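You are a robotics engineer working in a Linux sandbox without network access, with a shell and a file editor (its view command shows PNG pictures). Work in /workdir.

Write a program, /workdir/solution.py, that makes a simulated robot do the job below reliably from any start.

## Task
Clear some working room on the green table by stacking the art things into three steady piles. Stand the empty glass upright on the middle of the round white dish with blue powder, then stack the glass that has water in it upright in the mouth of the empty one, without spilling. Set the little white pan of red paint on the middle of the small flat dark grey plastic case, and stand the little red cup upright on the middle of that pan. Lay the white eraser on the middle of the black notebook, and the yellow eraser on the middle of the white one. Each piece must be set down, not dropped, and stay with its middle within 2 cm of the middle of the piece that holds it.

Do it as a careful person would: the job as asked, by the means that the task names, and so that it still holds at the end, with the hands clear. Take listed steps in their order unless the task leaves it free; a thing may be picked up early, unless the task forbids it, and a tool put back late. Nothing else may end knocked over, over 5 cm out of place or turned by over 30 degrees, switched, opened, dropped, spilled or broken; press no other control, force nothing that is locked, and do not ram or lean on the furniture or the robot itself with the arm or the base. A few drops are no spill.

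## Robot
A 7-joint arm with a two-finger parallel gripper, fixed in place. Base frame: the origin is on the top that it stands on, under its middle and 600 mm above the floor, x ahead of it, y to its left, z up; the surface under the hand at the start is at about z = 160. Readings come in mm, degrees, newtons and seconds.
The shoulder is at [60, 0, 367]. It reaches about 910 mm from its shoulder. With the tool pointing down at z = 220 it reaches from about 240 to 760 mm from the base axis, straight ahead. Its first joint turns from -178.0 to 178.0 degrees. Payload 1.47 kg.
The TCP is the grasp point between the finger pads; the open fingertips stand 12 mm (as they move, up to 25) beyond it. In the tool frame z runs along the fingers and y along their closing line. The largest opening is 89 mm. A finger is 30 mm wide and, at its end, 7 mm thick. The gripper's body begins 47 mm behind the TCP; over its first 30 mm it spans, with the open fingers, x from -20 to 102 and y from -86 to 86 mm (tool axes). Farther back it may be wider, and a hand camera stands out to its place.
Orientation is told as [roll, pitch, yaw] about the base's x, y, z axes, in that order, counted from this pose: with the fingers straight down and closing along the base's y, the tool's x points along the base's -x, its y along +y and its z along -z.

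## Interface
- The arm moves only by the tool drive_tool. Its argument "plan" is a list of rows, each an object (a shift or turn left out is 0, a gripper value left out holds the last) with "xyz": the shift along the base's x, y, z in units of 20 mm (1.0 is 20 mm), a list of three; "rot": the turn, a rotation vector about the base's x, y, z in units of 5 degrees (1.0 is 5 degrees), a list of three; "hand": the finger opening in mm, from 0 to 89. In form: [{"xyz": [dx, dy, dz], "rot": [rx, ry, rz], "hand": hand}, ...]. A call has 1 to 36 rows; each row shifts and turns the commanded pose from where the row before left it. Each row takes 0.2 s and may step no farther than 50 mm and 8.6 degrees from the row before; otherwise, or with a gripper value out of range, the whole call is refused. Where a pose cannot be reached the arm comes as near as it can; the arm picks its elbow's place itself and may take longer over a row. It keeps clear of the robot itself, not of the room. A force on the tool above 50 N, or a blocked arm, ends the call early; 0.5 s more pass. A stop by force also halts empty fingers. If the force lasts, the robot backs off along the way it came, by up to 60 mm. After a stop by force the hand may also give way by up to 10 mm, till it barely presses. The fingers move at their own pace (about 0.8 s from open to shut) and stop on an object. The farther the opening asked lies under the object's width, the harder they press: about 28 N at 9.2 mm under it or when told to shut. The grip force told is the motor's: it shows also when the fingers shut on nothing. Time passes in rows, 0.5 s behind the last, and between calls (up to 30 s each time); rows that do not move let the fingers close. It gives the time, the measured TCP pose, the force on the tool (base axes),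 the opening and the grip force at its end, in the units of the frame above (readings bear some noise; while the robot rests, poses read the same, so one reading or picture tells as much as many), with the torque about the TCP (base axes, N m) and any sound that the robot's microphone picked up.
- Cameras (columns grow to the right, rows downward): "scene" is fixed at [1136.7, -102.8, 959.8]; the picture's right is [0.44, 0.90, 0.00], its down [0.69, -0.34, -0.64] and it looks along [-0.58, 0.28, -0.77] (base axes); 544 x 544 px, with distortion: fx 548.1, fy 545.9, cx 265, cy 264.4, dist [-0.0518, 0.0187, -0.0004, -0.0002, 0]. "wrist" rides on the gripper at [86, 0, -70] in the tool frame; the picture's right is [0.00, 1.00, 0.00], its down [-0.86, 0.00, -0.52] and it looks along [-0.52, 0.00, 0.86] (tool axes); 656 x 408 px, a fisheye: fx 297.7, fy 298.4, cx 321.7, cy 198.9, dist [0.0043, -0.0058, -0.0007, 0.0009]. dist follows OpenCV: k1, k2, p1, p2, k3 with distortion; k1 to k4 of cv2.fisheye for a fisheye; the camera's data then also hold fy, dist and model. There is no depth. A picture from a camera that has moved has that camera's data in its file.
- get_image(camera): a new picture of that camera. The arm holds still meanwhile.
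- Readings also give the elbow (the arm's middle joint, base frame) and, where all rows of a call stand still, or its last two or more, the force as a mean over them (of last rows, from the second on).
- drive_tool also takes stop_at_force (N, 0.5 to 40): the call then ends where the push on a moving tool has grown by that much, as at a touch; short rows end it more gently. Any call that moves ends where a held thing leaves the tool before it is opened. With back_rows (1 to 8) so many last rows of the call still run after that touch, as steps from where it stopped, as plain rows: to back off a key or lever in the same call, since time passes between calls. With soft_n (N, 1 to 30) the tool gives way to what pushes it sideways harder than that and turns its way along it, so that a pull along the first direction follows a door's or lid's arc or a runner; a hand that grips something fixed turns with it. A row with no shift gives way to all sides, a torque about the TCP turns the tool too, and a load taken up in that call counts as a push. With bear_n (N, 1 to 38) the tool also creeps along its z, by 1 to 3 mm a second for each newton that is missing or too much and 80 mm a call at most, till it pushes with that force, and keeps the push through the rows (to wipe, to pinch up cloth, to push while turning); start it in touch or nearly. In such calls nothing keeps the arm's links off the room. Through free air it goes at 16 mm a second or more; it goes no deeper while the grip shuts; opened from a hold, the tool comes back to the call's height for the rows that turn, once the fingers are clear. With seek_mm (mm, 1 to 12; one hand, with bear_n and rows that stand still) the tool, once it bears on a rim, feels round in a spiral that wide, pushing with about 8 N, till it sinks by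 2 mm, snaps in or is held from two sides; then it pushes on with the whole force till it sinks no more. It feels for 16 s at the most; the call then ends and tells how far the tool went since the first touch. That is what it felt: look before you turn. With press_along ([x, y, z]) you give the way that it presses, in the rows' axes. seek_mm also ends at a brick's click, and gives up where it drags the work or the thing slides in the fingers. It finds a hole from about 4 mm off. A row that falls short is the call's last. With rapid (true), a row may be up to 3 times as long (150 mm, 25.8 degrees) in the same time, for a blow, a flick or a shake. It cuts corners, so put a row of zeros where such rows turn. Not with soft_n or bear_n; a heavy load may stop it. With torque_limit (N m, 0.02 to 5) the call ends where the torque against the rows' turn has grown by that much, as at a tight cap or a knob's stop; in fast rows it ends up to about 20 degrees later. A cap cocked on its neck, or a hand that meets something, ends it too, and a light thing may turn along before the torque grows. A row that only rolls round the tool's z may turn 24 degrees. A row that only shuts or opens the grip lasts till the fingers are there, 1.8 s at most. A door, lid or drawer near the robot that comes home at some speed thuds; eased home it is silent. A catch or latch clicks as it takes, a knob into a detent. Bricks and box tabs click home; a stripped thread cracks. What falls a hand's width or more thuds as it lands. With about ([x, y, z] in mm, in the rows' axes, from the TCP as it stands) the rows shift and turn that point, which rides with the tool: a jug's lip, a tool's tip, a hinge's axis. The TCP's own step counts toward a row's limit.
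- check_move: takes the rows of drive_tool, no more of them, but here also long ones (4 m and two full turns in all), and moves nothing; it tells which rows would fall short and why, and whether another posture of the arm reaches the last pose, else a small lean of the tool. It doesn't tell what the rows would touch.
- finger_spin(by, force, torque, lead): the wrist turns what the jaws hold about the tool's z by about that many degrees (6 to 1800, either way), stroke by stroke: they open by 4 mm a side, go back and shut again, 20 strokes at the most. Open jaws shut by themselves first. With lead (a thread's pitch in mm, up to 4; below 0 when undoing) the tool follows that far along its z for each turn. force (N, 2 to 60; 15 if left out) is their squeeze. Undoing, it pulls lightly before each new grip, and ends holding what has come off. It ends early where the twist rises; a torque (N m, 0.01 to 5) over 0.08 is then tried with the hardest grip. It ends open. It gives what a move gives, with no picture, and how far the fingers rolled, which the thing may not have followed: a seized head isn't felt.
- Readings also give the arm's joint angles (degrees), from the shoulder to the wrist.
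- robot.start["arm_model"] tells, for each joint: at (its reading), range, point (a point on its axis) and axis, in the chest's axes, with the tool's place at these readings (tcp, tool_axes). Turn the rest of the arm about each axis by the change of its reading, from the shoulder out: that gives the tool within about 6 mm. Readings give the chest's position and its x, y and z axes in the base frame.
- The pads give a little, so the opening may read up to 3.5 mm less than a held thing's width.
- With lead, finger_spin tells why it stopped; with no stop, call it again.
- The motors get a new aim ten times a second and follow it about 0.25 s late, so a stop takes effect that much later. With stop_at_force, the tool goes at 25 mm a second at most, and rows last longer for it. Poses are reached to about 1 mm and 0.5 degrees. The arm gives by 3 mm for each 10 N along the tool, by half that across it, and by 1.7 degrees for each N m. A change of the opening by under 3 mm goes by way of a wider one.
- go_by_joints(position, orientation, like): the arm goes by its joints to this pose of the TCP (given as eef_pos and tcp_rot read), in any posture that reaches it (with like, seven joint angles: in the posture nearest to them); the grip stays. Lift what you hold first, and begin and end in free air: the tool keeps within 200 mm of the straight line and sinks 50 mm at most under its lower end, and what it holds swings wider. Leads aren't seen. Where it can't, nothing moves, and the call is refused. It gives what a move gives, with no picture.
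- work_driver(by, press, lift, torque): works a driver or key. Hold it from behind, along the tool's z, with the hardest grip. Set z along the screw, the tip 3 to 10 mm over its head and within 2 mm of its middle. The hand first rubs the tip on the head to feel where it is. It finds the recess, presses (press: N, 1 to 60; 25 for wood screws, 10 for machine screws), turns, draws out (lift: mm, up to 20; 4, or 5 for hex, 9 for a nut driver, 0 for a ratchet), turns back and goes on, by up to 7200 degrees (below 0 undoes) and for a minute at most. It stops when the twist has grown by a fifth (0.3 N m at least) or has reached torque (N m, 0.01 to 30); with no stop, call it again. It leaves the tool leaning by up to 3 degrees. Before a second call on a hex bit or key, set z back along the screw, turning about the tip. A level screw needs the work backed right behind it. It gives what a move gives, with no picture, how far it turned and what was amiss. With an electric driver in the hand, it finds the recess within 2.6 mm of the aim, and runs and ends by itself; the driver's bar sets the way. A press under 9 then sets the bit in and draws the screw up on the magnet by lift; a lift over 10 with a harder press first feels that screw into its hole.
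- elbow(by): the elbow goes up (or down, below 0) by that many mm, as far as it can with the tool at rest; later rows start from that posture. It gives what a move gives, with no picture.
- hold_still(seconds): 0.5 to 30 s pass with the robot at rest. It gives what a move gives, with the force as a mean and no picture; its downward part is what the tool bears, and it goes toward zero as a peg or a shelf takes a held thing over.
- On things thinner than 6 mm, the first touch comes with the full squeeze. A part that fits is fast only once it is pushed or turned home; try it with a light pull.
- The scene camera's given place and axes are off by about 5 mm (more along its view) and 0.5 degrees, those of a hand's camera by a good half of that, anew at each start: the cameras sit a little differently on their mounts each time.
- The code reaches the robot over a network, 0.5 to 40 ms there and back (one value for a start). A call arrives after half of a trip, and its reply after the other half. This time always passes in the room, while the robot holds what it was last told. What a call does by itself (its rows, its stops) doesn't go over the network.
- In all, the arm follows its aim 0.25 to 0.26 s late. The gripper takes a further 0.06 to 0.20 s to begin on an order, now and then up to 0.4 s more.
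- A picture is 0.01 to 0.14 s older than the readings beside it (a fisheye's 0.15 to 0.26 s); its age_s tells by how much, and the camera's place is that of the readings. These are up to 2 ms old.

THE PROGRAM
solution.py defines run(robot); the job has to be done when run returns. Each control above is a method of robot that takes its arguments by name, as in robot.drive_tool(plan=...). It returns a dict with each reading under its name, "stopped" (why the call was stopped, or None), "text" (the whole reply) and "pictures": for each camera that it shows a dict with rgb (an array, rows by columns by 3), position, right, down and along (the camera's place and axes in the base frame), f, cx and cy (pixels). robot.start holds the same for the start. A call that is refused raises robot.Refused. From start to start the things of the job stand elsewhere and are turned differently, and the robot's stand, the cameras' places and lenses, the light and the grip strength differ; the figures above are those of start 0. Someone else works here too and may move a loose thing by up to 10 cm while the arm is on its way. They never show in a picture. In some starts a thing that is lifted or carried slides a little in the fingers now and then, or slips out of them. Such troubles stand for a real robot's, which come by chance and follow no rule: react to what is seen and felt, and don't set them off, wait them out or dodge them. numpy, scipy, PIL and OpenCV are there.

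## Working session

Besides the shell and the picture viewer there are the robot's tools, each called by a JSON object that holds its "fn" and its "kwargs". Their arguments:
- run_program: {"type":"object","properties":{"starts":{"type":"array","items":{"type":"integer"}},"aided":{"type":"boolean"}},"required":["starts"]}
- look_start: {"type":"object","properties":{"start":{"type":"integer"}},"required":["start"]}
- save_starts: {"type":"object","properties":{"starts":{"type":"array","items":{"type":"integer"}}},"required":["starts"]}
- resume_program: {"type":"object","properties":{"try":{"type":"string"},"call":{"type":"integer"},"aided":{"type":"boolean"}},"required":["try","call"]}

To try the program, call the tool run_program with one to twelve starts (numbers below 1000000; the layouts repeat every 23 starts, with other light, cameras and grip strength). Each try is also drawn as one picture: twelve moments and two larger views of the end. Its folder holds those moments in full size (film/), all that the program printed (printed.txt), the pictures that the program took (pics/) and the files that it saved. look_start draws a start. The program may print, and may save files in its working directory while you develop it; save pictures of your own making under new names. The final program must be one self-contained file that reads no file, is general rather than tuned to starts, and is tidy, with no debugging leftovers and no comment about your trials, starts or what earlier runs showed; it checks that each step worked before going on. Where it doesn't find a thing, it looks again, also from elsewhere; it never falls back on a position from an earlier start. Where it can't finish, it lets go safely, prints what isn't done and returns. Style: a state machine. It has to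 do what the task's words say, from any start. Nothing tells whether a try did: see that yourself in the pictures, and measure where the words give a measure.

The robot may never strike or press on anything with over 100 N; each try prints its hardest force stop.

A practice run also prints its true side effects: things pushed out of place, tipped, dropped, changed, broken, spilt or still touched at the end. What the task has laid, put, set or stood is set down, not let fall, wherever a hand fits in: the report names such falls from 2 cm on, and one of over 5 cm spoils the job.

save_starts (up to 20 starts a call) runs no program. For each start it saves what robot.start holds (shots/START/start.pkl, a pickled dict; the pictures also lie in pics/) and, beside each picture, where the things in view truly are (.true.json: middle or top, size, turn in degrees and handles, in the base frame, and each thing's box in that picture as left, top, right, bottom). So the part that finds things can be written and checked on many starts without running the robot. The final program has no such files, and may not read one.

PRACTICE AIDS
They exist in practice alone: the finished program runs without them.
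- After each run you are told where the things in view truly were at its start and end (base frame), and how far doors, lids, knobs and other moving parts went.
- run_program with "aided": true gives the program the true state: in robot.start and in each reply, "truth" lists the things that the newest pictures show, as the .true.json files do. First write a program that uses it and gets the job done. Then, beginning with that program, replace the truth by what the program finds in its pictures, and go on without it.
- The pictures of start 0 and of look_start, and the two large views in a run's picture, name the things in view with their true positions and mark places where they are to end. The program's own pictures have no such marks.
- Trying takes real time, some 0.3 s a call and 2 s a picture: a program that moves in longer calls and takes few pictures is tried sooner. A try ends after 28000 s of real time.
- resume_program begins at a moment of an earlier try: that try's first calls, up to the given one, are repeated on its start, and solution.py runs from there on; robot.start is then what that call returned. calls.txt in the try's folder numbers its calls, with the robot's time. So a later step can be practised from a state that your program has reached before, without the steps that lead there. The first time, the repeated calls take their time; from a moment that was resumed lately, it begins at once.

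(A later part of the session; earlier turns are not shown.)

```bash
cd /workdir && sed -n 1,460p solution.py
```

```text
"""Stacks the art things on the green table into three piles.

Lengths are in mm and angles in degrees, in the robot's base frame.  A pose of the hand is
(x, y, z, heading, lean): the camera stands out towards the heading, the fingers lean from
straight down towards it, and their closing line is always level.
"""
from dataclasses import dataclass
from enum import Enum, auto
from itertools import cycle, product

import cv2
import numpy as np
from scipy import ndimage
from scipy.optimize import least_squares
from scipy.spatial.transform import Rotation

SHOULDER = np.array([60.0, 0.0, 367.0])
UP = np.array([0.0, 0.0, 1.0])
TOOL_DOWN = np.diag([-1.0, 1.0, -1.0])
CAMERA_ON_TOOL = np.array([86.0, 0.0, -70.0])
CAMERA_AXES_ON_TOOL = np.array([[0, 1, 0], [-0.8563, 0, -0.5165], [-0.5165, 0, 0.8563]])
TABLE_AGAINST_WHITE = np.array([-0.12, -0.035])
WIDE_OPEN = 89.0
NOMINAL_TABLE = 160.0
HOVER = 60.0
NEST_DEPTH = 19.0


class Setback(Exception):
    """Something did not go as planned; lost is the thing that could not be found, if any."""

    def __init__(self, reason, lost=None):
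        super().__init__(reason)
        self.lost = lost


def wrap(angle, period=360.0):
    return (angle + period / 2) % period - period / 2


def unit(angle):
    angle = np.radians(angle)
    return np.stack([np.cos(angle), np.sin(angle)], -1)


def distance(a, b):
    """Level distance between two places."""
    return float(np.linalg.norm(np.subtract(a[:2], b[:2])))


def bearing(xy):
    """Direction of a place as seen from the shoulder."""
    xy = np.asarray(xy)
    return np.degrees(np.arctan2(xy[..., 1] - SHOULDER[1], xy[..., 0] - SHOULDER[0]))


def tool_axes(pose):
    """Rotation matrices (tool to base) of one or many poses."""
    pose = np.asarray(pose, float)
    heading, lean = np.radians(pose[..., 3]), np.radians(pose[..., 4])
    ch, sh, cl, sl = np.cos(heading), np.sin(heading), np.cos(lean), np.sin(lean)
    x = np.stack([ch * cl, sh * cl, sl], -1)
    z = np.stack([ch * sl, sh * sl, -cl], -1)
    return np.stack([x, np.cross(z, x), z], -1)


def make_pose(xy, z, heading, lean):
    """A pose whose heading is counted within half a turn of the arm's own direction."""
    ahead = bearing(xy)
    return np.array([xy[0], xy[1], z, ahead + wrap(heading - ahead), lean], float)


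def raised(pose, by):
    return pose + np.array([0, 0, by, 0, 0])


def shifted(pose, ahead, aside, up):
    return pose + np.r_[ahead * unit(pose[3]) + aside * unit(pose[3] + 90), up, 0, 0]


def tip_depth(opening):
    """How far the fingertips stand beyond the TCP; they swing on 53.5 mm links."""
    return np.sqrt(53.5 ** 2 - (opening / 2 - 10) ** 2) - 28.5


class Posture:
    """Where the arm's links are at many poses, with the elbow up in the arm's plane."""

    UPPER_ARM, UPPER_BEND = np.hypot(293, 52.5), np.arctan2(52.5, 293)
    FOREARM, FORE_BEND = np.hypot(342.5, 77.5), np.arctan2(77.5, 342.5)
    WRIST_BACK, WRIST_ASIDE = 247.0, 76.0
    # With the upper arm upright and the wrist at this angle, joints 1, 3, 5 and 7 all aim at one point.
    SINGULAR_WRIST = -9.0

    def __init__(self, poses):
        axes, zeros = tool_axes(poses), np.zeros(len(poses))
        along = axes[:, :, 2]
        self.flange = poses[:, :3] - self.WRIST_BACK * along
        azimuth = bearing(self.flange)
        out = np.c_[unit(azimuth), zeros]
        offset = np.cross(np.cross(UP, out), along)
        offset /= np.linalg.norm(offset, axis=1)[:, None]
        self.hinge, self.wrist = np.cross(along, offset), self.flange + self.WRIST_ASIDE * offset
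        span = np.linalg.norm(self.wrist - SHOULDER, axis=1)
        rise = np.arcsin((self.wrist[:, 2] - SHOULDER[2]) / span)
        upper = rise + self._corner(self.UPPER_ARM, span, self.FOREARM) + self.UPPER_BEND
        fore = rise - self._corner(self.FOREARM, span, self.UPPER_ARM) - self.FORE_BEND
        self.forearm = out * np.cos(fore)[:, None] + UP * np.sin(fore)[:, None]
        self.in_reach = span < self.UPPER_ARM + self.FOREARM - 2.5
        self.joints = np.c_[azimuth, 90 - np.degrees(upper), zeros, np.degrees(upper - fore), zeros,
                            self._turn(self.forearm, along, self.hinge), self._turn(self.hinge, -axes[:, :, 1], along)]

    @staticmethod
    def _corner(a, b, opposite):
        return np.arccos(np.clip((a * a + b * b - opposite * opposite) / (2 * a * b), -1, 1))

    @staticmethod
    def _turn(a, b, axis):
        return np.degrees(np.arctan2((np.cross(a, b) * axis).sum(1), (a * b).sum(1)))

    @property
    def feasible(self):
        """In reach and inside the joints' limits."""
        return self.in_reach & (self.joints[:, 3] < 160) & (np.abs(self.joints[:, 6]) < 160)

    @property
    def shakiness(self):
        """By how many degrees the arm is inside the zone where it cannot hold still sideways."""
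        return np.maximum(13 - np.hypot(self.joints[:, 1], self.joints[:, 5] - self.SINGULAR_WRIST), 0)


class Arm:
    """Drives the robot along poses and keeps track of the pose that it was last told."""

    def __init__(self, robot):
        self.robot = robot
        self.reading = robot.start
        self.aim = None
        self.aim_axes = None

    @property
    def position(self):
        return np.array(self.reading["eef_pos"], float)

    @property
    def axes(self):
        return Rotation.from_euler("xyz", self.reading["tcp_rot"], degrees=True).as_matrix() @ TOOL_DOWN

    @property
    def opening(self):
        return self.reading["opening"]

    @property
    def pose(self):
        x, y, z = self.axes.T
        heading = np.degrees(np.arctan2(y[0], -y[1]))
        return make_pose(self.position, self.position[2], heading, np.degrees(np.arctan2(x[2], -z[2])))

    def adopt_reading(self):
        self.aim, self.aim_axes = self.pose, self.axes

    def unfold(self, pose):
        """Goes to a pose by the joints, into the posture with the elbow up."""
        orientation = Rotation.from_matrix(tool_axes(pose) @ TOOL_DOWN).as_euler("xyz", degrees=True)
        self.reading = self.robot.go_by_joints(position=pose[:3].tolist(), orientation=orientation.tolist(),
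                                               like=Posture(pose[None]).joints[0].tolist())
        self.adopt_reading()

    def move(self, goal, speed=150.0, touch=None):
        """Moves in a straight line, easing in and out; returns why it was stopped, or None."""
        start = self.aim.copy()
        change = goal - start
        seconds = max(np.linalg.norm(change[:3]) / min(speed, 150), np.hypot(*change[3:]) / min(0.2 * speed + 8, 26))
        count = int(np.ceil(seconds / 0.2)) + 1
        share = np.linspace(0, 1, count + 1)[1:]
        if touch is None:
            share = (1 - np.cos(np.pi * share)) / 2
        poses = start + share[:, None] * change
        for first in range(0, count, 35):
            stopped = self._drive(poses[first:first + 35], touch)
            if stopped:
                return stopped
        return None

    def _drive(self, poses, touch):
        rows, place, axes = [], self.aim[:3], self.aim_axes
        for pose in poses:
            turn = Rotation.from_matrix(tool_axes(pose) @ axes.T).as_rotvec(degrees=True)
            rows.append({"xyz": ((pose[:3] - place) / 20).tolist(), "rot": (turn / 5).tolist()})
            place, axes = pose[:3], tool_axes(pose)
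        options = {} if touch is None else {"stop_at_force": touch}
        self.reading = self.robot.drive_tool(plan=rows + [{"xyz": [0, 0, 0]}], **options)
        miss = self.position - place
        stopped = self.reading["stopped"] or ("fell short" if np.linalg.norm(miss) > 6 else None)
        if stopped:
            self.adopt_reading()
        else:
            # The readings scatter round the commanded pose, so only a part of the miss is believed.
            twist = Rotation.from_matrix(self.axes @ axes.T).as_rotvec()
            self.aim = poses[-1] + np.r_[0.25 * miss, 0, 0]
            self.aim_axes = Rotation.from_rotvec(0.25 * twist).as_matrix() @ axes
        return stopped

    def set_opening(self, opening):
        self.reading = self.robot.drive_tool(plan=[{"hand": float(np.clip(opening, 0, WIDE_OPEN))}])

    def weigh(self):
        """The mean downward pull on the resting tool."""
        self.reading = self.robot.hold_still(seconds=3)
        return -self.reading["force"][2]

    def ease_down(self):
        """Bears lightly straight down and feels round in a small spiral until the load sinks."""
        self.reading = self.robot.drive_tool(plan=[{"xyz": [0, 0, 0]}] * 3, bear_n=4, seek_mm=2, press_along=[0, 0, -1])
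        self.adopt_reading()


def ramp(value, low, high):
    return np.clip((value - low) / (high - low), 0, 1)


def hand_boxes(opening):
    """The hand as boxes (x, y and z range in the tool's axes); the first six are the fingers."""
    gap, tip = opening / 2, tip_depth(opening)
    knuckle = np.interp(opening, [0, 35, 60, 89], [52, 67, 77, 86])
    finger = [((-15, 15), (gap, gap + 8), (tip - 16, tip)),
              ((-15, 15), (gap, gap + 11), (tip - 46, tip - 16)),
              ((-18, 18), (gap + 4, knuckle), (-110, tip - 44))]
    mirrored = [(x, (-y[1], -y[0]), z) for x, y, z in finger]
    return np.array(finger + mirrored + [
        ((-24, 24), (-52, 52), (-75, -47)), ((-37, 37), (-52, 52), (-160, -75)),
        ((-57, -33), (-17, 17), (-122, -82)), ((74, 112), (-16, 16), (-102, -66)),
        ((37, 80), (-10, 10), (-135, -90))], float)


def box_points(box, step):
    """Points on the surface of a box."""
    lines = [np.linspace(low, high, int(np.ceil((high - low) / step)) + 1) for low, high in box]
    points = np.stack(np.meshgrid(*lines), -1).reshape(-1, 3)
    return points[((points == box[:, 0]) | (points == box[:, 1])).any(1)]


def plane_points(centre, half, step, z):
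    line = np.arange(-round(half / step), round(half / step) + 1) * step
    x, y = np.meshgrid(centre[0] + line, centre[1] + line, indexing="ij")
    return np.dstack([x, y, np.full_like(x, z)])


def outline_gap(offsets, yaw, size, shape):
    """Distance of points from a box's or an oval's outline round the origin; below 0 inside it."""
    along, across = np.abs(offsets @ unit(yaw)), np.abs(offsets @ unit(yaw + 90))
    length, width = size[0] / 2, size[1] / 2
    if shape == "box":
        return np.maximum(along - length, across - width)
    radius = np.hypot(along, across) + 1e-9
    return radius - radius / (np.hypot(along / length, across / width) + 1e-9)


def log_colours(picture):
    red, green, blue = np.log(picture["rgb"].astype(np.float32) + 4).transpose(2, 0, 1)
    return np.dstack([green, red - green, blue - green])


def find_table_tint(picture):
    """The table's redness and blueness under a camera's colour cast, from a picture of the whole table.

    It is the most common tint in the middle of the scene camera's picture.  The hand's camera sees much
    floor too; there it is the most common of those that are greener than the hand's white body.
    """
    colours = cv2.blur(log_colours(picture), (5, 5))
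    rows, columns = (slice(size // 3, -size // 3) for size in colours.shape[:2])
    if picture["model"] == "fisheye":
        white = np.median(colours[-12:, columns], (0, 1))
        redness, blueness = np.moveaxis(colours[..., 1:] - white[1:] - TABLE_AGAINST_WHITE, -1, 0)
        weights = np.exp(-((redness + blueness) / 0.1) ** 2 - ((redness - blueness) / 0.15) ** 2)
    else:
        weights = np.zeros(colours.shape[:2])
        weights[rows, columns] = 1
    light, redness, blueness = colours.reshape(-1, 3).T
    tints = np.arange(-0.8, 0.6, 0.01)
    counts = np.histogram2d(redness, blueness, tints, weights=weights.ravel() * (light > np.log(45)))[0]
    return tints[list(np.unravel_index(ndimage.gaussian_filter(counts, 1.5).argmax(), counts.shape))] + 0.005


class View:
    """A picture with its lens and place.

    Its colours are (brightness, redness, blueness), each a logarithm of a ratio to the table's
    own, which takes out the light and the colour cast.
    """

    def __init__(self, picture, table_tint, opening=WIDE_OPEN, mount_error=np.zeros(3)):
        self.lens = {key: picture[key] for key in ("f", "fy", "cx", "cy", "dist", "model")}
        self.axes = np.array([picture["right"], picture["down"], picture["along"]], float)
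        self.origin = np.array(picture["position"], float)
        colours = log_colours(picture)
        self.colours = colours - self._table_colour(colours, table_tint)
        self.usable = np.ones(colours.shape[:2], np.uint8)
        if self.lens["model"] == "fisheye":
            self.tool_axes = self.axes.T @ CAMERA_AXES_ON_TOOL
            self.tool_place = self.origin - self.tool_axes @ CAMERA_ON_TOOL
            self.origin = self.origin + self.tool_axes @ mount_error
            self._mask_hand(opening)

    @staticmethod
    def _table_colour(colours, tint):
        """The table's colour in this very picture, whose exposure is its own."""
        smooth = cv2.blur(colours, (5, 5))[::3, ::3].reshape(-1, 3)
        smooth = smooth[smooth[:, 0] > np.log(45)]
        colour = np.r_[np.log(110), tint]
        for tint_reach, light_reach in ((0.04, 1.0), (0.04, 0.5), (0.03, 0.5)):
            alike = np.hypot(*(smooth[:, 1:] - colour[1:]).T) < tint_reach
            alike &= np.abs(smooth[:, 0] - colour[0]) < light_reach
            if alike.sum() > 200:
                colour = np.median(smooth[alike], 0)
        return colour.astype(np.float32)

    def _mask_hand(self, opening):
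        rows, columns = np.indices(self.usable.shape)
        self.usable[np.hypot(columns - self.lens["cx"], rows - self.lens["cy"]) > 1.07 * self.lens["f"]] = 0
        body = [np.array([(-20, 20), (y, y + 26), (-75, -44)]) for y in range(-52, 52, 26)]
        for box in [*hand_boxes(opening)[:6], *body]:
            self.hide(self.from_tool(box_points(box + [-1.5, 1.5], 12)))

    def hide(self, points):
        """Marks what lies behind a convex thing as unseen."""
        cv2.fillConvexPoly(self.usable, cv2.convexHull(self.project(points).round().astype(np.int32)), 0)

    def from_tool(self, points):
        return self.tool_place + points @ self.tool_axes.T

    def on_level(self, point, z):
        """Where the line of sight through a point crosses a height."""
        return (self.origin + (point - self.origin) * (z - self.origin[2]) / (point[2] - self.origin[2]))[:2]

    def project(self, points):
        x, y, z = np.moveaxis((points - self.origin) @ self.axes.T, -1, 0)
        k = self.lens["dist"]
        if self.lens["model"] == "fisheye":
            aside = np.hypot(x, y) + 1e-9
            angle = np.arctan2(aside, z)
            scale = np.minimum(angle, 1.5) * np.polyval([*k[3::-1], 1], np.minimum(angle, 1.5) ** 2) / aside
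            u, v = x * scale, y * scale
        else:
            x, y = x / np.maximum(z, 1), y / np.maximum(z, 1)
            square = np.minimum(x * x + y * y, 1)
            scale = np.polyval([k[4], k[1], k[0], 1], square)
            u = x * scale + 2 * k[2] * x * y + k[3] * (square + 2 * x * x)
            v = y * scale + 2 * k[3] * x * y + k[2] * (square + 2 * y * y)
        return np.stack([self.lens["f"] * u + self.lens["cx"], self.lens["fy"] * v + self.lens["cy"]], -1)

    def sample(self, points):
        """Colours at a grid of points, and how well each is seen (0 to 1)."""
        pixels = self.project(points).astype(np.float32)
        colours = cv2.remap(self.colours, pixels, None, cv2.INTER_LINEAR, borderMode=cv2.BORDER_REPLICATE)
        ray = points - self.origin
        slant = np.hypot(ray[..., 0], ray[..., 1]) / np.abs(ray[..., 2])
        seen = cv2.remap(self.usable, pixels, None, cv2.INTER_NEAREST) * ramp(slant, 1.8, 1.0)
        return colours, seen.astype(np.float32)


def find_mount_error(pictures, table_tint):
    """How far the hand's camera sits from its given place, from where the open fingers show."""
    edges = [((-13.7, 44.5, -20), (-13.7, 44.5, 6), (-2, 0, 0)), ((-10, 44.5, 9.8), (10, 44.5, 9.8), (0, 0, 1.5)),
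             ((14.6, 48, 11.3), (14.6, 52, 11.3), (0, 0, 1)), ((14.6, 52.8, -3), (14.6, 52.8, 9), (0, 0.7, 0)),
             ((14.6, 53.8, -20), (14.6, 53.8, -7), (0, 0.7, 0))]
    pairs = np.concatenate([np.linspace(first, last, 8)[:, None] + np.outer([1, -1], outward)
                            for first, last, outward in edges])
    pairs = np.concatenate([pairs, pairs * [1, -1, 1]])
    views = [View(picture, table_tint) for picture in pictures]
    light = np.mean([np.minimum(view.colours[..., 0], 0) for view in views], 0)
    error = np.zeros(3)
    for reach in ((6, 6, 14), (1, 1, 2.5)):
        shifts = np.stack(np.meshgrid(*[np.linspace(-r, r, 15) for r in reach]), -1).reshape(-1, 3)
        candidates = error + shifts @ CAMERA_AXES_ON_TOOL
        pixels = views[0].project(views[0].from_tool(pairs - candidates[:, None, None]))
        values = ndimage.map_coordinates(light, [pixels[..., 1], pixels[..., 0]], order=1)
        error = candidates[(values[..., 0] - values[..., 1]).mean(1).argmax()]
    return error


def looks_green(light, redness, blueness, step):
    return ramp(cv2.blur(np.hypot(redness, blueness), (3, 3)), 0.1, 0.06) * ramp(np.abs(light + 0.1), 0.7, 0.5)


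def looks_blue(light, redness, blueness, step):
    return ramp(blueness - redness, 0.3, 0.45) * ramp(light, -0.5, -0.3)


def looks_bright_red(light, redness, blueness, step):
    return ramp(redness, 0.4, 0.7) * ramp(light, -1.6, -1.2) * ramp(blueness, -0.35, -0.2)


def looks_deep_red(light, redness, blueness, step):
    return ramp(redness, 0.5, 0.8) * (0.4 + 0.6 * ramp(light, -0.8, -1.2))


def looks_yellow(light, redness, blueness, step):
    return ramp(blueness, -0.35, -0.6) * ramp(redness + blueness, 0.5, 0.1) * ramp(light, -0.9, -0.6)


def looks_white(light, redness, blueness, step):
    paper = ramp(light, 0.1, 0.35) * ramp(redness, 0.03, 0.08) * ramp(redness, 0.32, 0.24)
    return cv2.morphologyEx(paper, cv2.MORPH_CLOSE, np.ones((int(3 / step) * 2 + 1,) * 2))


def looks_black(light, redness, blueness, step):
    return ramp(redness, 0.06, 0.11) * ramp(redness, 0.32, 0.24) * ramp(light, 0.4, 0.2) * ramp(light, -1.5, -1.1)


def looks_smoky(light, redness, blueness, step):
    """A little darker than the table round it, and hardly of another colour."""
    levels = np.clip(100 * light + 128, 0, 255).astype(np.uint8)
    around = (cv2.medianBlur(levels, int(45 / step) * 2 + 1).astype(np.float32) - 128) / 100
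    tint = cv2.blur(np.hypot(redness - 0.05, blueness), (3, 3))
    return ramp(around - light, 0.06, 0.22) * ramp(around - light, 0.8, 0.6) * ramp(tint, 0.12, 0.07)


def looks_solid(light, redness, blueness, step):
    """Dark or teal, as the sharpener, its plug and the toolbox are."""
    teal = ramp(blueness - redness, 0.07, 0.13) * ramp(blueness - redness, 0.5, 0.4) * ramp(light, 0.3, 0.1)
    return np.maximum(teal, ramp(light, -0.55, -0.75) * ramp(redness, 0.5, 0.3))


def looks_cluttered(light, redness, blueness, step):
    return np.maximum(ramp(light, 0.2, 0.35) * ramp(redness, 0.04, 0.08), looks_solid(light, redness, blueness, step))


def looks_like_a_line(light, redness, blueness, step):
    """Thin and darker than what lies on both sides of it."""
    reach = cv2.getStructuringElement(cv2.MORPH_ELLIPSE, (int(round(3 / step)) * 2 + 1,) * 2)
    return ramp(cv2.morphologyEx(light, cv2.MORPH_BLACKHAT, reach), 0.05, 0.3)


@dataclass(frozen=True)
class Kind:
    """A thing's size, and the look and outline that it shows from above at a level over its foot."""
    size: tuple
    looks: object
    outline: tuple
    level: float
    enough: float
    shape: str = "box"

    def vote(self, *colours):
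        """1 for the thing's look, -1 for bare table, and less against it for anything else."""
        alike = self.looks(*colours)
        return alike - (1 - alike) * (1 if self.shape == "ring" else 0.4 + 0.6 * looks_green(*colours))

    def template(self, yaw, step):
        """Weights that add up to 1 on the thing's outline and to -1 on a band round it."""
        band = max(5, 0.06 * self.outline[1])
        grid = plane_points((0, 0), np.hypot(*self.outline) / 2 + band + 3, step, 0)[..., :2]
        outside = outline_gap(grid + 0.01, yaw, self.outline, self.shape)
        if self.shape == "ring":
            outside = np.abs(outside) - 1.5
        soft = max(step, 1.0)
        inner = ramp(outside, soft, -soft)
        outer = (1 - inner) * ramp(outside, band + soft, band - soft)
        inner = inner * (1 + ramp(outside, -2 * band, -band))
```

```bash
cd /workdir && sed -n 460,920p solution.py
```

```text
        inner = inner * (1 + ramp(outside, -2 * band, -band))
        return (inner / inner.sum() - outer / outer.sum()).astype(np.float32)


RIM_RADIUS, WATER_RADIUS, WATER_DEPTH, WATER_TINT = 38.2, 35.1, 45.0, 0.016
GLASS = Kind((78.5, 78.5, 92), looks_like_a_line, (76.4, 76.4), 92, 0.17, "ring")
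DISH = Kind((100, 100, 9), looks_blue, (78, 78), 8, 0.38, "oval")
CASE = Kind((54, 33, 12), looks_smoky, (54, 34), 6, 0.52)
PAN = Kind((44, 32, 11), looks_bright_red, (39, 27), 10, 0.46)
CUP = Kind((50, 39, 21), looks_deep_red, (48, 40), 17, 0.5, "oval")
NOTEBOOK = Kind((210, 155, 13), looks_black, (210, 153), 10, 0.52)
WHITE_ERASER = Kind((60, 24, 12), looks_white, (60, 25), 9, 0.54)
YELLOW_ERASER = Kind((45, 22, 11), looks_yellow, (45, 22), 8, 0.5)


@dataclass
class Sighting:
    xy: np.ndarray
    yaw: float
    score: float


def agreement(views, look, points):
    """The share of the views that show a look at each point, and how well the point is seen at all."""
    step = points[1, 0, 0] - points[0, 0, 0]
    total = weight = np.zeros(points.shape[:2], np.float32)
    for view in views:
        colours, seen = view.sample(points)
        total = total + seen * look(*np.ascontiguousarray(colours.transpose(2, 0, 1)), step)
        weight = weight + seen
    return (total / np.maximum(weight, 0.5)).astype(np.float32), np.minimum(2 * weight, 1)


def match(views, kind, foot, centre, reach, step, yaws, count=1):
    """The places near the centre where the kind's template fits best."""
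    points = plane_points(centre, reach + np.hypot(*kind.outline) / 2 + 30, step, foot + kind.level)
    votes, seen = agreement(views, kind.vote, points)
    scores = np.stack([cv2.filter2D(votes, -1, kind.template(yaw, step)) for yaw in yaws]) / 2
    best = np.where(np.linalg.norm(points[..., :2] - centre, axis=-1) <= reach, scores.max(0), -1)
    found = []
    for _ in range(count):
        i, j = np.unravel_index(best.argmax(), best.shape)
        yaw = yaws[scores[:, i, j].argmax()]
        in_sight = cv2.filter2D(seen, -1, np.abs(kind.template(yaw, step)))[i, j] / 2
        found.append(Sighting(points[i, j, :2].copy(), yaw, best[i, j] / max(in_sight, 0.65)))
        best[np.linalg.norm(points[..., :2] - points[i, j, :2], axis=-1) < kind.size[1]] = -1
    return found


def search(views, kind, foot, centre, reach, count=1):
    """Sightings of a kind that stands at the height foot, the best first."""
    is_round = kind.outline[0] == kind.outline[1]
    large = kind.size[0] > 150
    turn = 5.0 if large else 15.0
    rough = match(views, kind, foot, centre, reach, 4.0 if large else 1.5,
                  [0.0] if is_round else np.arange(0, 180, turn), count + 1)
    fine = [match(views, kind, foot, one.xy, 6 if large else 3, 1.0 if large else 0.5,
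                  [0.0] if is_round else one.yaw + turn * np.linspace(-0.8, 0.8, 9))[0] for one in rough]
    return sorted((one for one in fine if one.score >= kind.enough), key=lambda one: -one.score)[:count]


def dark_line(colours):
    return ndimage.gaussian_filter1d(np.minimum(colours[..., 0], 0.1), 11, axis=1, order=2)


def water_edge(colours):
    return -ndimage.gaussian_filter1d(colours[..., 2] - colours[..., 1], 7, axis=1, order=1)


def fit_circle(view, centre, radius, response, reach):
    """Fits a level circle to where the response peaks along its spokes; None if too few agree."""
    spokes, centre = unit(np.arange(0, 360, 3)), np.array(centre, float)
    basis = np.c_[spokes, np.ones(len(spokes))]
    for reach in (reach, 2.0):
        radii = radius + np.arange(-reach - 4, reach + 4, 0.1)
        colours, _ = view.sample(centre + np.pad(spokes[:, None] * radii[:, None], [(0, 0), (0, 0), (0, 1)]))
        strength = ndimage.uniform_filter1d(response(colours)[:, 40:-40], 3, axis=0, mode="wrap")
        peaks = radii[40 + strength.argmax(1)]
        used = strength.max(1) >= 0.5 * np.median(strength.max(1))
        fit = np.array([0, 0, np.median(peaks[used])])
        for scale in (1.5, 0.3):
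            fit = least_squares(lambda x: (basis @ x - peaks)[used], fit, loss="cauchy", f_scale=scale).x
        centre[:2] += fit[:2]
        radius = fit[2]
    agreeing = used & (np.abs(basis @ fit - peaks) < 0.5)
    return (centre, radius) if agreeing.mean() > 0.4 else None


def measure_rim(view, centre):
    """The middle of a glass's rim in space; its distance follows from how large it shows."""
    circle = fit_circle(view, centre, RIM_RADIUS, dark_line, 5)
    return None if circle is None else view.origin + (circle[0] - view.origin) * RIM_RADIUS / circle[1]


def wateriness(view, xy, foot):
    """How much bluer a glass shows, from above, just inside the water's edge than outside it."""
    radii = WATER_RADIUS + np.r_[-4:-1:0.5, 1.5:4.5:0.5]
    ring = unit(np.arange(0, 360, 3))[:, None] * radii[:, None] + xy
    colours, _ = view.sample(np.dstack([ring, np.full(ring.shape[:2], foot + WATER_DEPTH)]))
    tint = colours[..., 2] - colours[..., 1]
    return np.median(tint[:, :6].mean(1) - tint[:, 6:].mean(1))


@dataclass(eq=False)
class Thing:
    name: str
    kind: Kind
    holder: "Thing" = None
    xy: np.ndarray = None
    yaw: float = 0.0
    foot: float = 0.0

    @property
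    def top(self):
        return self.foot + self.kind.size[2]

    @property
    def seat(self):
        """The height at which the next piece of a pile stands on it."""
        return self.top - (NEST_DEPTH if self.kind is GLASS else 0)

    def gap(self, xy):
        return outline_gap(xy - self.xy, self.yaw, self.kind.size, self.kind.shape)


class Footprint:
    """Cells of the table that something stands on, up to the height top."""

    def __init__(self, points, taken, top):
        self.corner, self.step, self.top = points[0, 0, :2], points[1, 0, 0] - points[0, 0, 0], top
        self.gaps = np.full(taken.shape, 1000.0)
        if taken.any():
            self.gaps = (ndimage.distance_transform_edt(~taken) - ndimage.distance_transform_edt(taken)) * self.step

    def gap(self, xy):
        cells = np.moveaxis((xy - self.corner) / self.step, -1, 0)
        return ndimage.map_coordinates(self.gaps, cells, order=0, cval=1000.0)


def opened(mask, cells):
    return ndimage.binary_opening(mask, np.ones((cells, cells)))


class Table:
    """The table top with its fixtures and the things of the job."""

    def __init__(self, things):
        self.things = things
        self.z = NOMINAL_TABLE
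        self.middle = 0.0
        self.fixtures = []
        self.clutter = None

    @property
    def centre(self):
        return SHOULDER[:2] + 620 * unit(self.middle)

    def find_middle(self, views):
        """The bearing that halves the green surface within reach."""
        points = plane_points(SHOULDER, 900, 8, self.z)
        reach = np.linalg.norm(points[..., :2] - SHOULDER[:2], axis=-1)
        green = opened(agreement(views, looks_green, points)[0] > 0.5, 3) & (reach > 300) & (reach < 900)
        if green.any():
            self.middle = np.median(bearing(points[green]))

    def find_height(self, views):
        """Checks the height where the lines of sight to the blue powder cross."""
        normals, targets = [], []
        for view in views:
            for dish in search([view], DISH, self.z, self.centre, 450):
                ray = np.r_[dish.xy, self.z + DISH.level] - view.origin
                normals.append(np.eye(3) - np.outer(ray, ray) / (ray @ ray))
                targets.append(normals[-1] @ view.origin)
        if len(normals) >= 3:
            crossing = np.linalg.solve(sum(normals), sum(targets))
            scatter = max(np.linalg.norm(n @ crossing - t) for n, t in zip(normals, targets))
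            if scatter < 4 and abs(crossing[2] - DISH.level - self.z) > 8:
                self.z = crossing[2] - DISH.level

    def locate(self, views):
        """Searches the whole table for the things whose place is not known; tells whether all are now."""
        for thing in self.things:
            if thing.xy is None:
                found = [one for one in search(views, thing.kind, self.z, self.centre, 520, 3)
                         if distance(one.xy, SHOULDER) < 930 and not self.is_twin(thing, one.xy)]
                if found:
                    thing.xy, thing.yaw, thing.foot = found[0].xy, found[0].yaw, self.height_under(thing, found[0].xy)
        return len(self.known()) == len(self.things)

    def is_twin(self, thing, xy):
        """Whether a place is that of another thing of the same look, beside which this one stands."""
        return any(other is not thing and other.kind is thing.kind and other.gap(xy) < 0
                   and not (other is thing.holder and thing.foot > other.foot + 40) for other in self.known())

    def sight(self, thing, view, least=0.0):
        """Finds a thing near its last place in a close view; tells whether it is there to be seen.

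        A sighting nearer than least to the last place leaves that place as it is.
        """
        found = [one for one in search([view], thing.kind, thing.foot, thing.xy, 135, 2)
                 if not self.is_twin(thing, one.xy) and (thing.kind is not GLASS or one.score > 0.28)]
        if not found:
            return False
        best = max(found, key=lambda one: one.score + 0.2 * (distance(one.xy, thing.xy) < 15))
        moved = distance(best.xy, thing.xy)
        if moved < least:
            return True
        foot = self.height_under(thing, best.xy) if moved > 12 else thing.foot
        seen = np.r_[best.xy, thing.foot + thing.kind.level]
        rim = measure_rim(view, seen) if thing.kind is GLASS else None
        if rim is not None:
            seen = rim
            if abs(rim[2] - GLASS.level - foot) > 10:
                foot = rim[2] - GLASS.level
        thing.xy, thing.yaw, thing.foot = view.on_level(seen, foot + thing.kind.level), best.yaw, foot
        return True

    def map_fixtures(self, views):
        """Carves out what else stands on the table, layer by layer."""
        def plane(height):
            return plane_points(self.centre, 520, 2, self.z + height)

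        green = opened(agreement(views, looks_green, plane(0))[0] > 0.5, 9)
        if not green.any():
            raise Setback("the green table is not to be seen")
        hull = cv2.convexHull(np.argwhere(green)[:, ::-1].astype(np.int32))
        allowed = cv2.fillConvexPoly(np.zeros(green.shape, np.uint8), hull, 1) > 0
        low = allowed.copy()
        for thing in self.known():
            low &= thing.gap(plane(0)[..., :2]) > (6 if thing.kind is not GLASS else -20)
            allowed &= thing.gap(plane(0)[..., :2]) > (45 if thing.kind is NOTEBOOK else 0)
        self.clutter = Footprint(plane(8), low & (agreement(views, looks_cluttered, plane(8))[0] > 0.5), self.z + 11)
        self.fixtures = []
        for height, top in ((28, 40), (60, 80), (100, 115)):
            solid = ndimage.binary_closing(agreement(views, looks_solid, plane(height))[0] > 0.7, np.ones((2, 2)))
            solid = opened(ndimage.binary_fill_holes(solid), 5 if height < 50 else 9)
            self.fixtures.append(Footprint(plane(height), solid & allowed, self.z + top))
            allowed = allowed & ndimage.binary_dilation(solid, iterations=3)

    def clutter_near(self, thing, view):
        """The low clutter round a thing, as sharp as a close view shows it."""
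        points = plane_points(thing.xy, 70, 0.5, self.z + 9)
        cluttered, seen = agreement([view], looks_cluttered, points)
        mapped = self.clutter.gap(points[..., :2])
        taken = np.where(seen > 0.5, (cluttered > 0.5) & (mapped < 6), mapped < 0) & (thing.gap(points[..., :2]) > 4)
        return Footprint(points, opened(taken, 5), self.clutter.top)

    def known(self):
        return [thing for thing in self.things if thing.xy is not None]

    def obstacles(self, *without):
        return self.fixtures + [thing for thing in self.known() if thing not in without]

    def height_under(self, thing, xy):
        """The height of what a thing would stand on at a place."""
        below = [other for other in self.known() if other is thing.holder or (thing.holder and not other.holder)]
        return max([self.z] + [other.seat for other in below if other.gap(xy) < 0])


@dataclass(eq=False)
class Grip:
    """How the hand takes a piece: the piece's middle lies ahead of the TCP, its foot lower by drop.

    The slant is how far a held glass's base stands off from under its rim.
    """
    piece: Thing
    pose: np.ndarray
    width: float
    opening: float
    ahead: float
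    drop: float
    turn: float
    slant: tuple = (0.0, 0.0)

    def over(self, xy, foot, heading):
        """The pose that holds the piece with its middle and foot there."""
        return make_pose(xy - self.ahead * unit(heading), foot + self.drop, heading, self.pose[4])

    def load_points(self, poses):
        """Points on the held piece at many poses."""
        length, width, height = self.piece.kind.size
        points = box_points(np.array([(-length / 2, length / 2), (-width / 2, width / 2), (0, height)]), 14)
        if self.piece.kind.shape != "box":
            points[:, :2] /= np.maximum(np.hypot(points[:, 0] / length, points[:, 1] / width) * 2, 1)[:, None]
        yaw = poses[:, 3:4] + self.turn
        flat = points[:, :1] * unit(yaw) + points[:, 1:2] * unit(yaw + 90) + self.ahead * unit(poses[:, 3:4])
        return poses[:, None, :3] + np.dstack([flat, np.broadcast_to(points[:, 2] - self.drop, flat.shape[:2])])


def gaps(points, obstacles):
    """The least distance of each pose's points from the obstacles, which all stand like columns."""
    least = np.full(points.shape[:2], 100.0)
    for obstacle in obstacles:
        aside, above = obstacle.gap(points[..., :2]), points[..., 2] - obstacle.top
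        least = np.minimum(least, np.where((aside > 0) & (above > 0), np.hypot(aside, above), np.maximum(aside, above)))
    return least


def on_tool(poses, boxes, step):
    points = np.concatenate([box_points(box, step) for box in boxes])
    return poses[:, None, :3] + points @ tool_axes(poses).transpose(0, 2, 1)


def arm_gaps(poses, opening, obstacles):
    """The least distance of the hand behind the fingertips and of the wrist from the obstacles."""
    arm, along = Posture(poses), tool_axes(poses)[:, :, 2]
    balls = [arm.flange + along * by for by in (-40, 0, 40, 85)] + [arm.wrist + arm.hinge * by for by in (-40, 0, 40)]
    balls += [arm.wrist - arm.forearm * by for by in (50, 100, 150, 200)]
    hand = on_tool(poses, np.delete(hand_boxes(opening), [0, 3], 0), 16)
    return np.minimum(gaps(hand, obstacles).min(1), gaps(np.stack(balls, 1), obstacles).min(1) - 45)


def room(poses, opening, grip, obstacles):
    """The least distance of the arm, the fingers and their load from the obstacles."""
    points = on_tool(poses, hand_boxes(opening)[[0, 3]], 16)
    if grip:
        points = np.concatenate([points, grip.load_points(poses)], 1)
    return np.minimum(arm_gaps(poses, opening, obstacles), gaps(points, obstacles).min(1))


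def stance_costs(poses, opening, obstacles, now):
    """How awkward each pose is; infinite where it, or the way up from it, is out of reach."""
    low, high = Posture(poses), Posture(raised(poses, HOVER))
    tips = gaps(on_tool(poses, hand_boxes(opening)[[0, 3]], 4), obstacles)
    tight = np.maximum(20 - arm_gaps(poses, opening, obstacles), 0)
    costs = 3 * np.maximum(4 - tips.min(1), 0) + 150 * np.maximum(1 - tips, 0).mean(1) + 0.15 * tight ** 2
    costs += 4 * np.maximum(low.shakiness, high.shakiness) ** 2
    if now is not None:
        costs += 3 * ramp(np.abs(poses[:, 3:] - now[3:]).sum(1), 3, 9)
    return np.where(low.feasible & high.feasible, costs + 0.02 * np.abs(poses[:, 3] - bearing(poses)), np.inf)


def plan_placing(grip, xy, foot, yaw, obstacles, now):
    """The best pose to set the held piece down there, along the given yaw if it can; and its cost."""
    if grip.piece.kind is GLASS:
        turns = np.arange(-20.0, 21, 5)
        headings, costs = bearing(xy) + turns, 0.3 * np.abs(turns)
    else:
        turns = np.arange(0.0, 360, 15)
        headings, costs = yaw - grip.turn + turns, 0.25 * np.abs(wrap(turns, 180))
    poses = np.array([grip.over(xy, foot, heading) for heading in headings])
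    costs = costs + stance_costs(poses, release_opening(grip), obstacles, now)
    return poses[costs.argmin()], costs.min()


def release_opening(grip):
    return min(grip.width + 14, WIDE_OPEN)


def glass_grips(glass):
    """Groups of grips just under the rim, leaning so that the camera looks down into the glass."""
    drop = GLASS.size[2] - 13
    for lean in (50, 45, 55, 40, 35):
        for ahead in (0, 4, 8, 12):
            turns = np.arange(-20.0, 21, 5)
            grips = [Grip(glass, make_pose(glass.xy - ahead * unit(heading), glass.foot + drop, heading, lean),
                          GLASS.size[0], WIDE_OPEN, ahead, drop, 0) for heading in bearing(glass.xy) + turns]
            yield grips, 0.3 * np.abs(turns) + 0.6 * abs(lean - 50) + ahead


def small_grips(piece):
    """Groups of grips across and along a small piece; leaning, shifted or askew where room is short."""
    length, width, height = piece.kind.size
    for skew, (turn, span, side), lean, (spare, asides) in product(
            (0, 15, -15), ((0, width, length), (90, length, width)), (0, 15, -15, 30, -30),
            ((16, (0,)), (9, (0, -3.5, 3.5)))):
        shifts = [ahead for ahead in (0, -4, 4, -8, 8) if abs(ahead) <= side / 5 * (piece.kind.shape == "box")]
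        options = list(product((piece.yaw - turn - skew, piece.yaw - turn - skew + 180), shifts, asides))
        slant = np.radians(abs(lean))
        drop = max(height - 13, 3) + tip_depth(span) * np.cos(slant) + 15 * np.sin(slant)
        opening = span + spare + (0.26 * min(side, 30) if skew else 0)
        grips = [Grip(piece, make_pose(piece.xy - ahead * unit(heading) + aside * unit(heading + 90),
                                       piece.foot + drop, heading, lean), span, opening, ahead, drop, turn)
                 for heading, ahead, aside in options]
        costs = np.array([0.6 * abs(ahead) + 1.5 * abs(aside) for _, ahead, aside in options])
        yield grips, costs + 0.3 * abs(lean) + 4 * (lean < 0) + 0.4 * (16 - spare) + 6 * (turn > 0) + abs(skew)


def plan_grip(piece, obstacles, now, refused=()):
    """The best grip that also lets the piece be set on its holder; None if there is none."""
    best, least, placing, holder = None, np.inf, {}, piece.holder
    for grips, costs in glass_grips(piece) if piece.kind is GLASS else small_grips(piece):
        first = grips[0]
        if costs.min() >= least:
            continue
        key = (first.pose[4], first.turn, first.ahead)
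        if key not in placing:
            placing[key] = plan_placing(first, holder.xy, holder.seat, holder.yaw, obstacles, None)[1]
        poses = np.array([grip.pose for grip in grips])
        costs = costs + placing[key] + stance_costs(poses, first.opening, obstacles, now)
        for grip in refused:
            alike = np.abs(wrap(poses[:, 3] - grip.pose[3], 180)) < 20
            costs += alike * (10 + 60 * ramp(np.linalg.norm(poses[:, :2] - grip.pose[:2], axis=1), 5, 2))
        if costs.min() < least:
            best, least = grips[costs.argmin()], costs.min()
    return best


def lifted(pose, z, out=0):
    """The pose raised to a height and moved out from the shoulder, or as far in as the arm's reach asks."""
    shifts = np.outer(out - np.arange(0, 150, 10), np.r_[unit(bearing(pose)), 0, 0, 0])
    candidates = raised(pose, max(z - pose[2], 0)) + shifts
    return candidates[Posture(candidates).in_reach.argmax()]


def span_of(change):
    return np.linalg.norm(change * [1, 1, 1, 2, 2], axis=-1)


def routes(start, goal):
    """Ways from one pose to another over several heights and detours, each as its corners."""
    halfway, low = (start + goal) / 2, min(start[2], goal[2])
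    leaning, upright = sorted((start, goal), key=lambda pose: -abs(pose[4]))
    turned = np.array([bearing(halfway) + leaning[3] - bearing(leaning), upright[4]])
    aside = unit(np.degrees(np.arctan2(*(goal - start)[1::-1])) + 90)
    places = [halfway[:2] + by * aside for by in (0, 70, -70, 140, -140)]
    places += [SHOULDER[:2] + reach * unit(bearing(halfway)) for reach in (520, 720)]
    for rise in (0, 30, 60, 100, 140, 190):
        up, over = lifted(start, low + rise), lifted(goal, low + rise)
        yield np.array([start, up, over, goal]), 0.2 * rise
        for xy, angles in product(places, (halfway[3:], turned)):
            yield np.array([start, up, np.r_[xy, max(halfway[2], low + rise), angles], over, goal]), 0.2 * rise + 5
    for rise, first, last in product((30, 100, 140, 190), (0, 70, -70, -140), (0, 70, -70, -140)):
        corners = [start, lifted(start, low + rise, first), lifted(goal, low + rise, last), goal]
        yield np.array(corners), 0.2 * rise + 10


def plan_route(start, goal, opening, grip, obstacles):
    """Poses to pass on the lowest roomy way from one free pose to another; None if there is none."""
    ends = np.array([start, goal])
    free_at_ends = room(ends, opening, grip, obstacles)
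    best, least = None, np.inf
    for corners, cost in routes(start, goal):
        legs = span_of(np.diff(corners, axis=0))
        cost += 0.1 * legs.sum()
        if cost >= least:
            continue
        poses = np.concatenate([np.linspace(a, b, int(leg / 15) + 2) for a, b, leg in zip(corners, corners[1:], legs)])
        away, arm = span_of(poses[:, None] - ends), Posture(poses)
        cost += 2 * (arm.shakiness[away.min(1) > 12] ** 2).sum()
        if cost >= least or not arm.feasible[away.min(1) > 12].all():
            continue
        free = room(poses, opening, grip, obstacles)
        needed = np.minimum(6, np.where(away < 100, free_at_ends - 3, 6).min(1))
        wanted = np.minimum(25, (free_at_ends + 0.3 * away).min(1))
        cost += 0.5 * (np.maximum(wanted - free, 0) ** 2).sum()
        if cost < least and (free >= needed).all():
            best, least = corners[1:][legs > 0.2], cost
    return best


class State(Enum):
    SURVEY = auto()
    TELL_GLASSES = auto()
    NEXT_STEP = auto()
    APPROACH = auto()
    TAKE = auto()
    CARRY = auto()
    SET_DOWN = auto()
    NEST = auto()
    RELEASE = auto()
```

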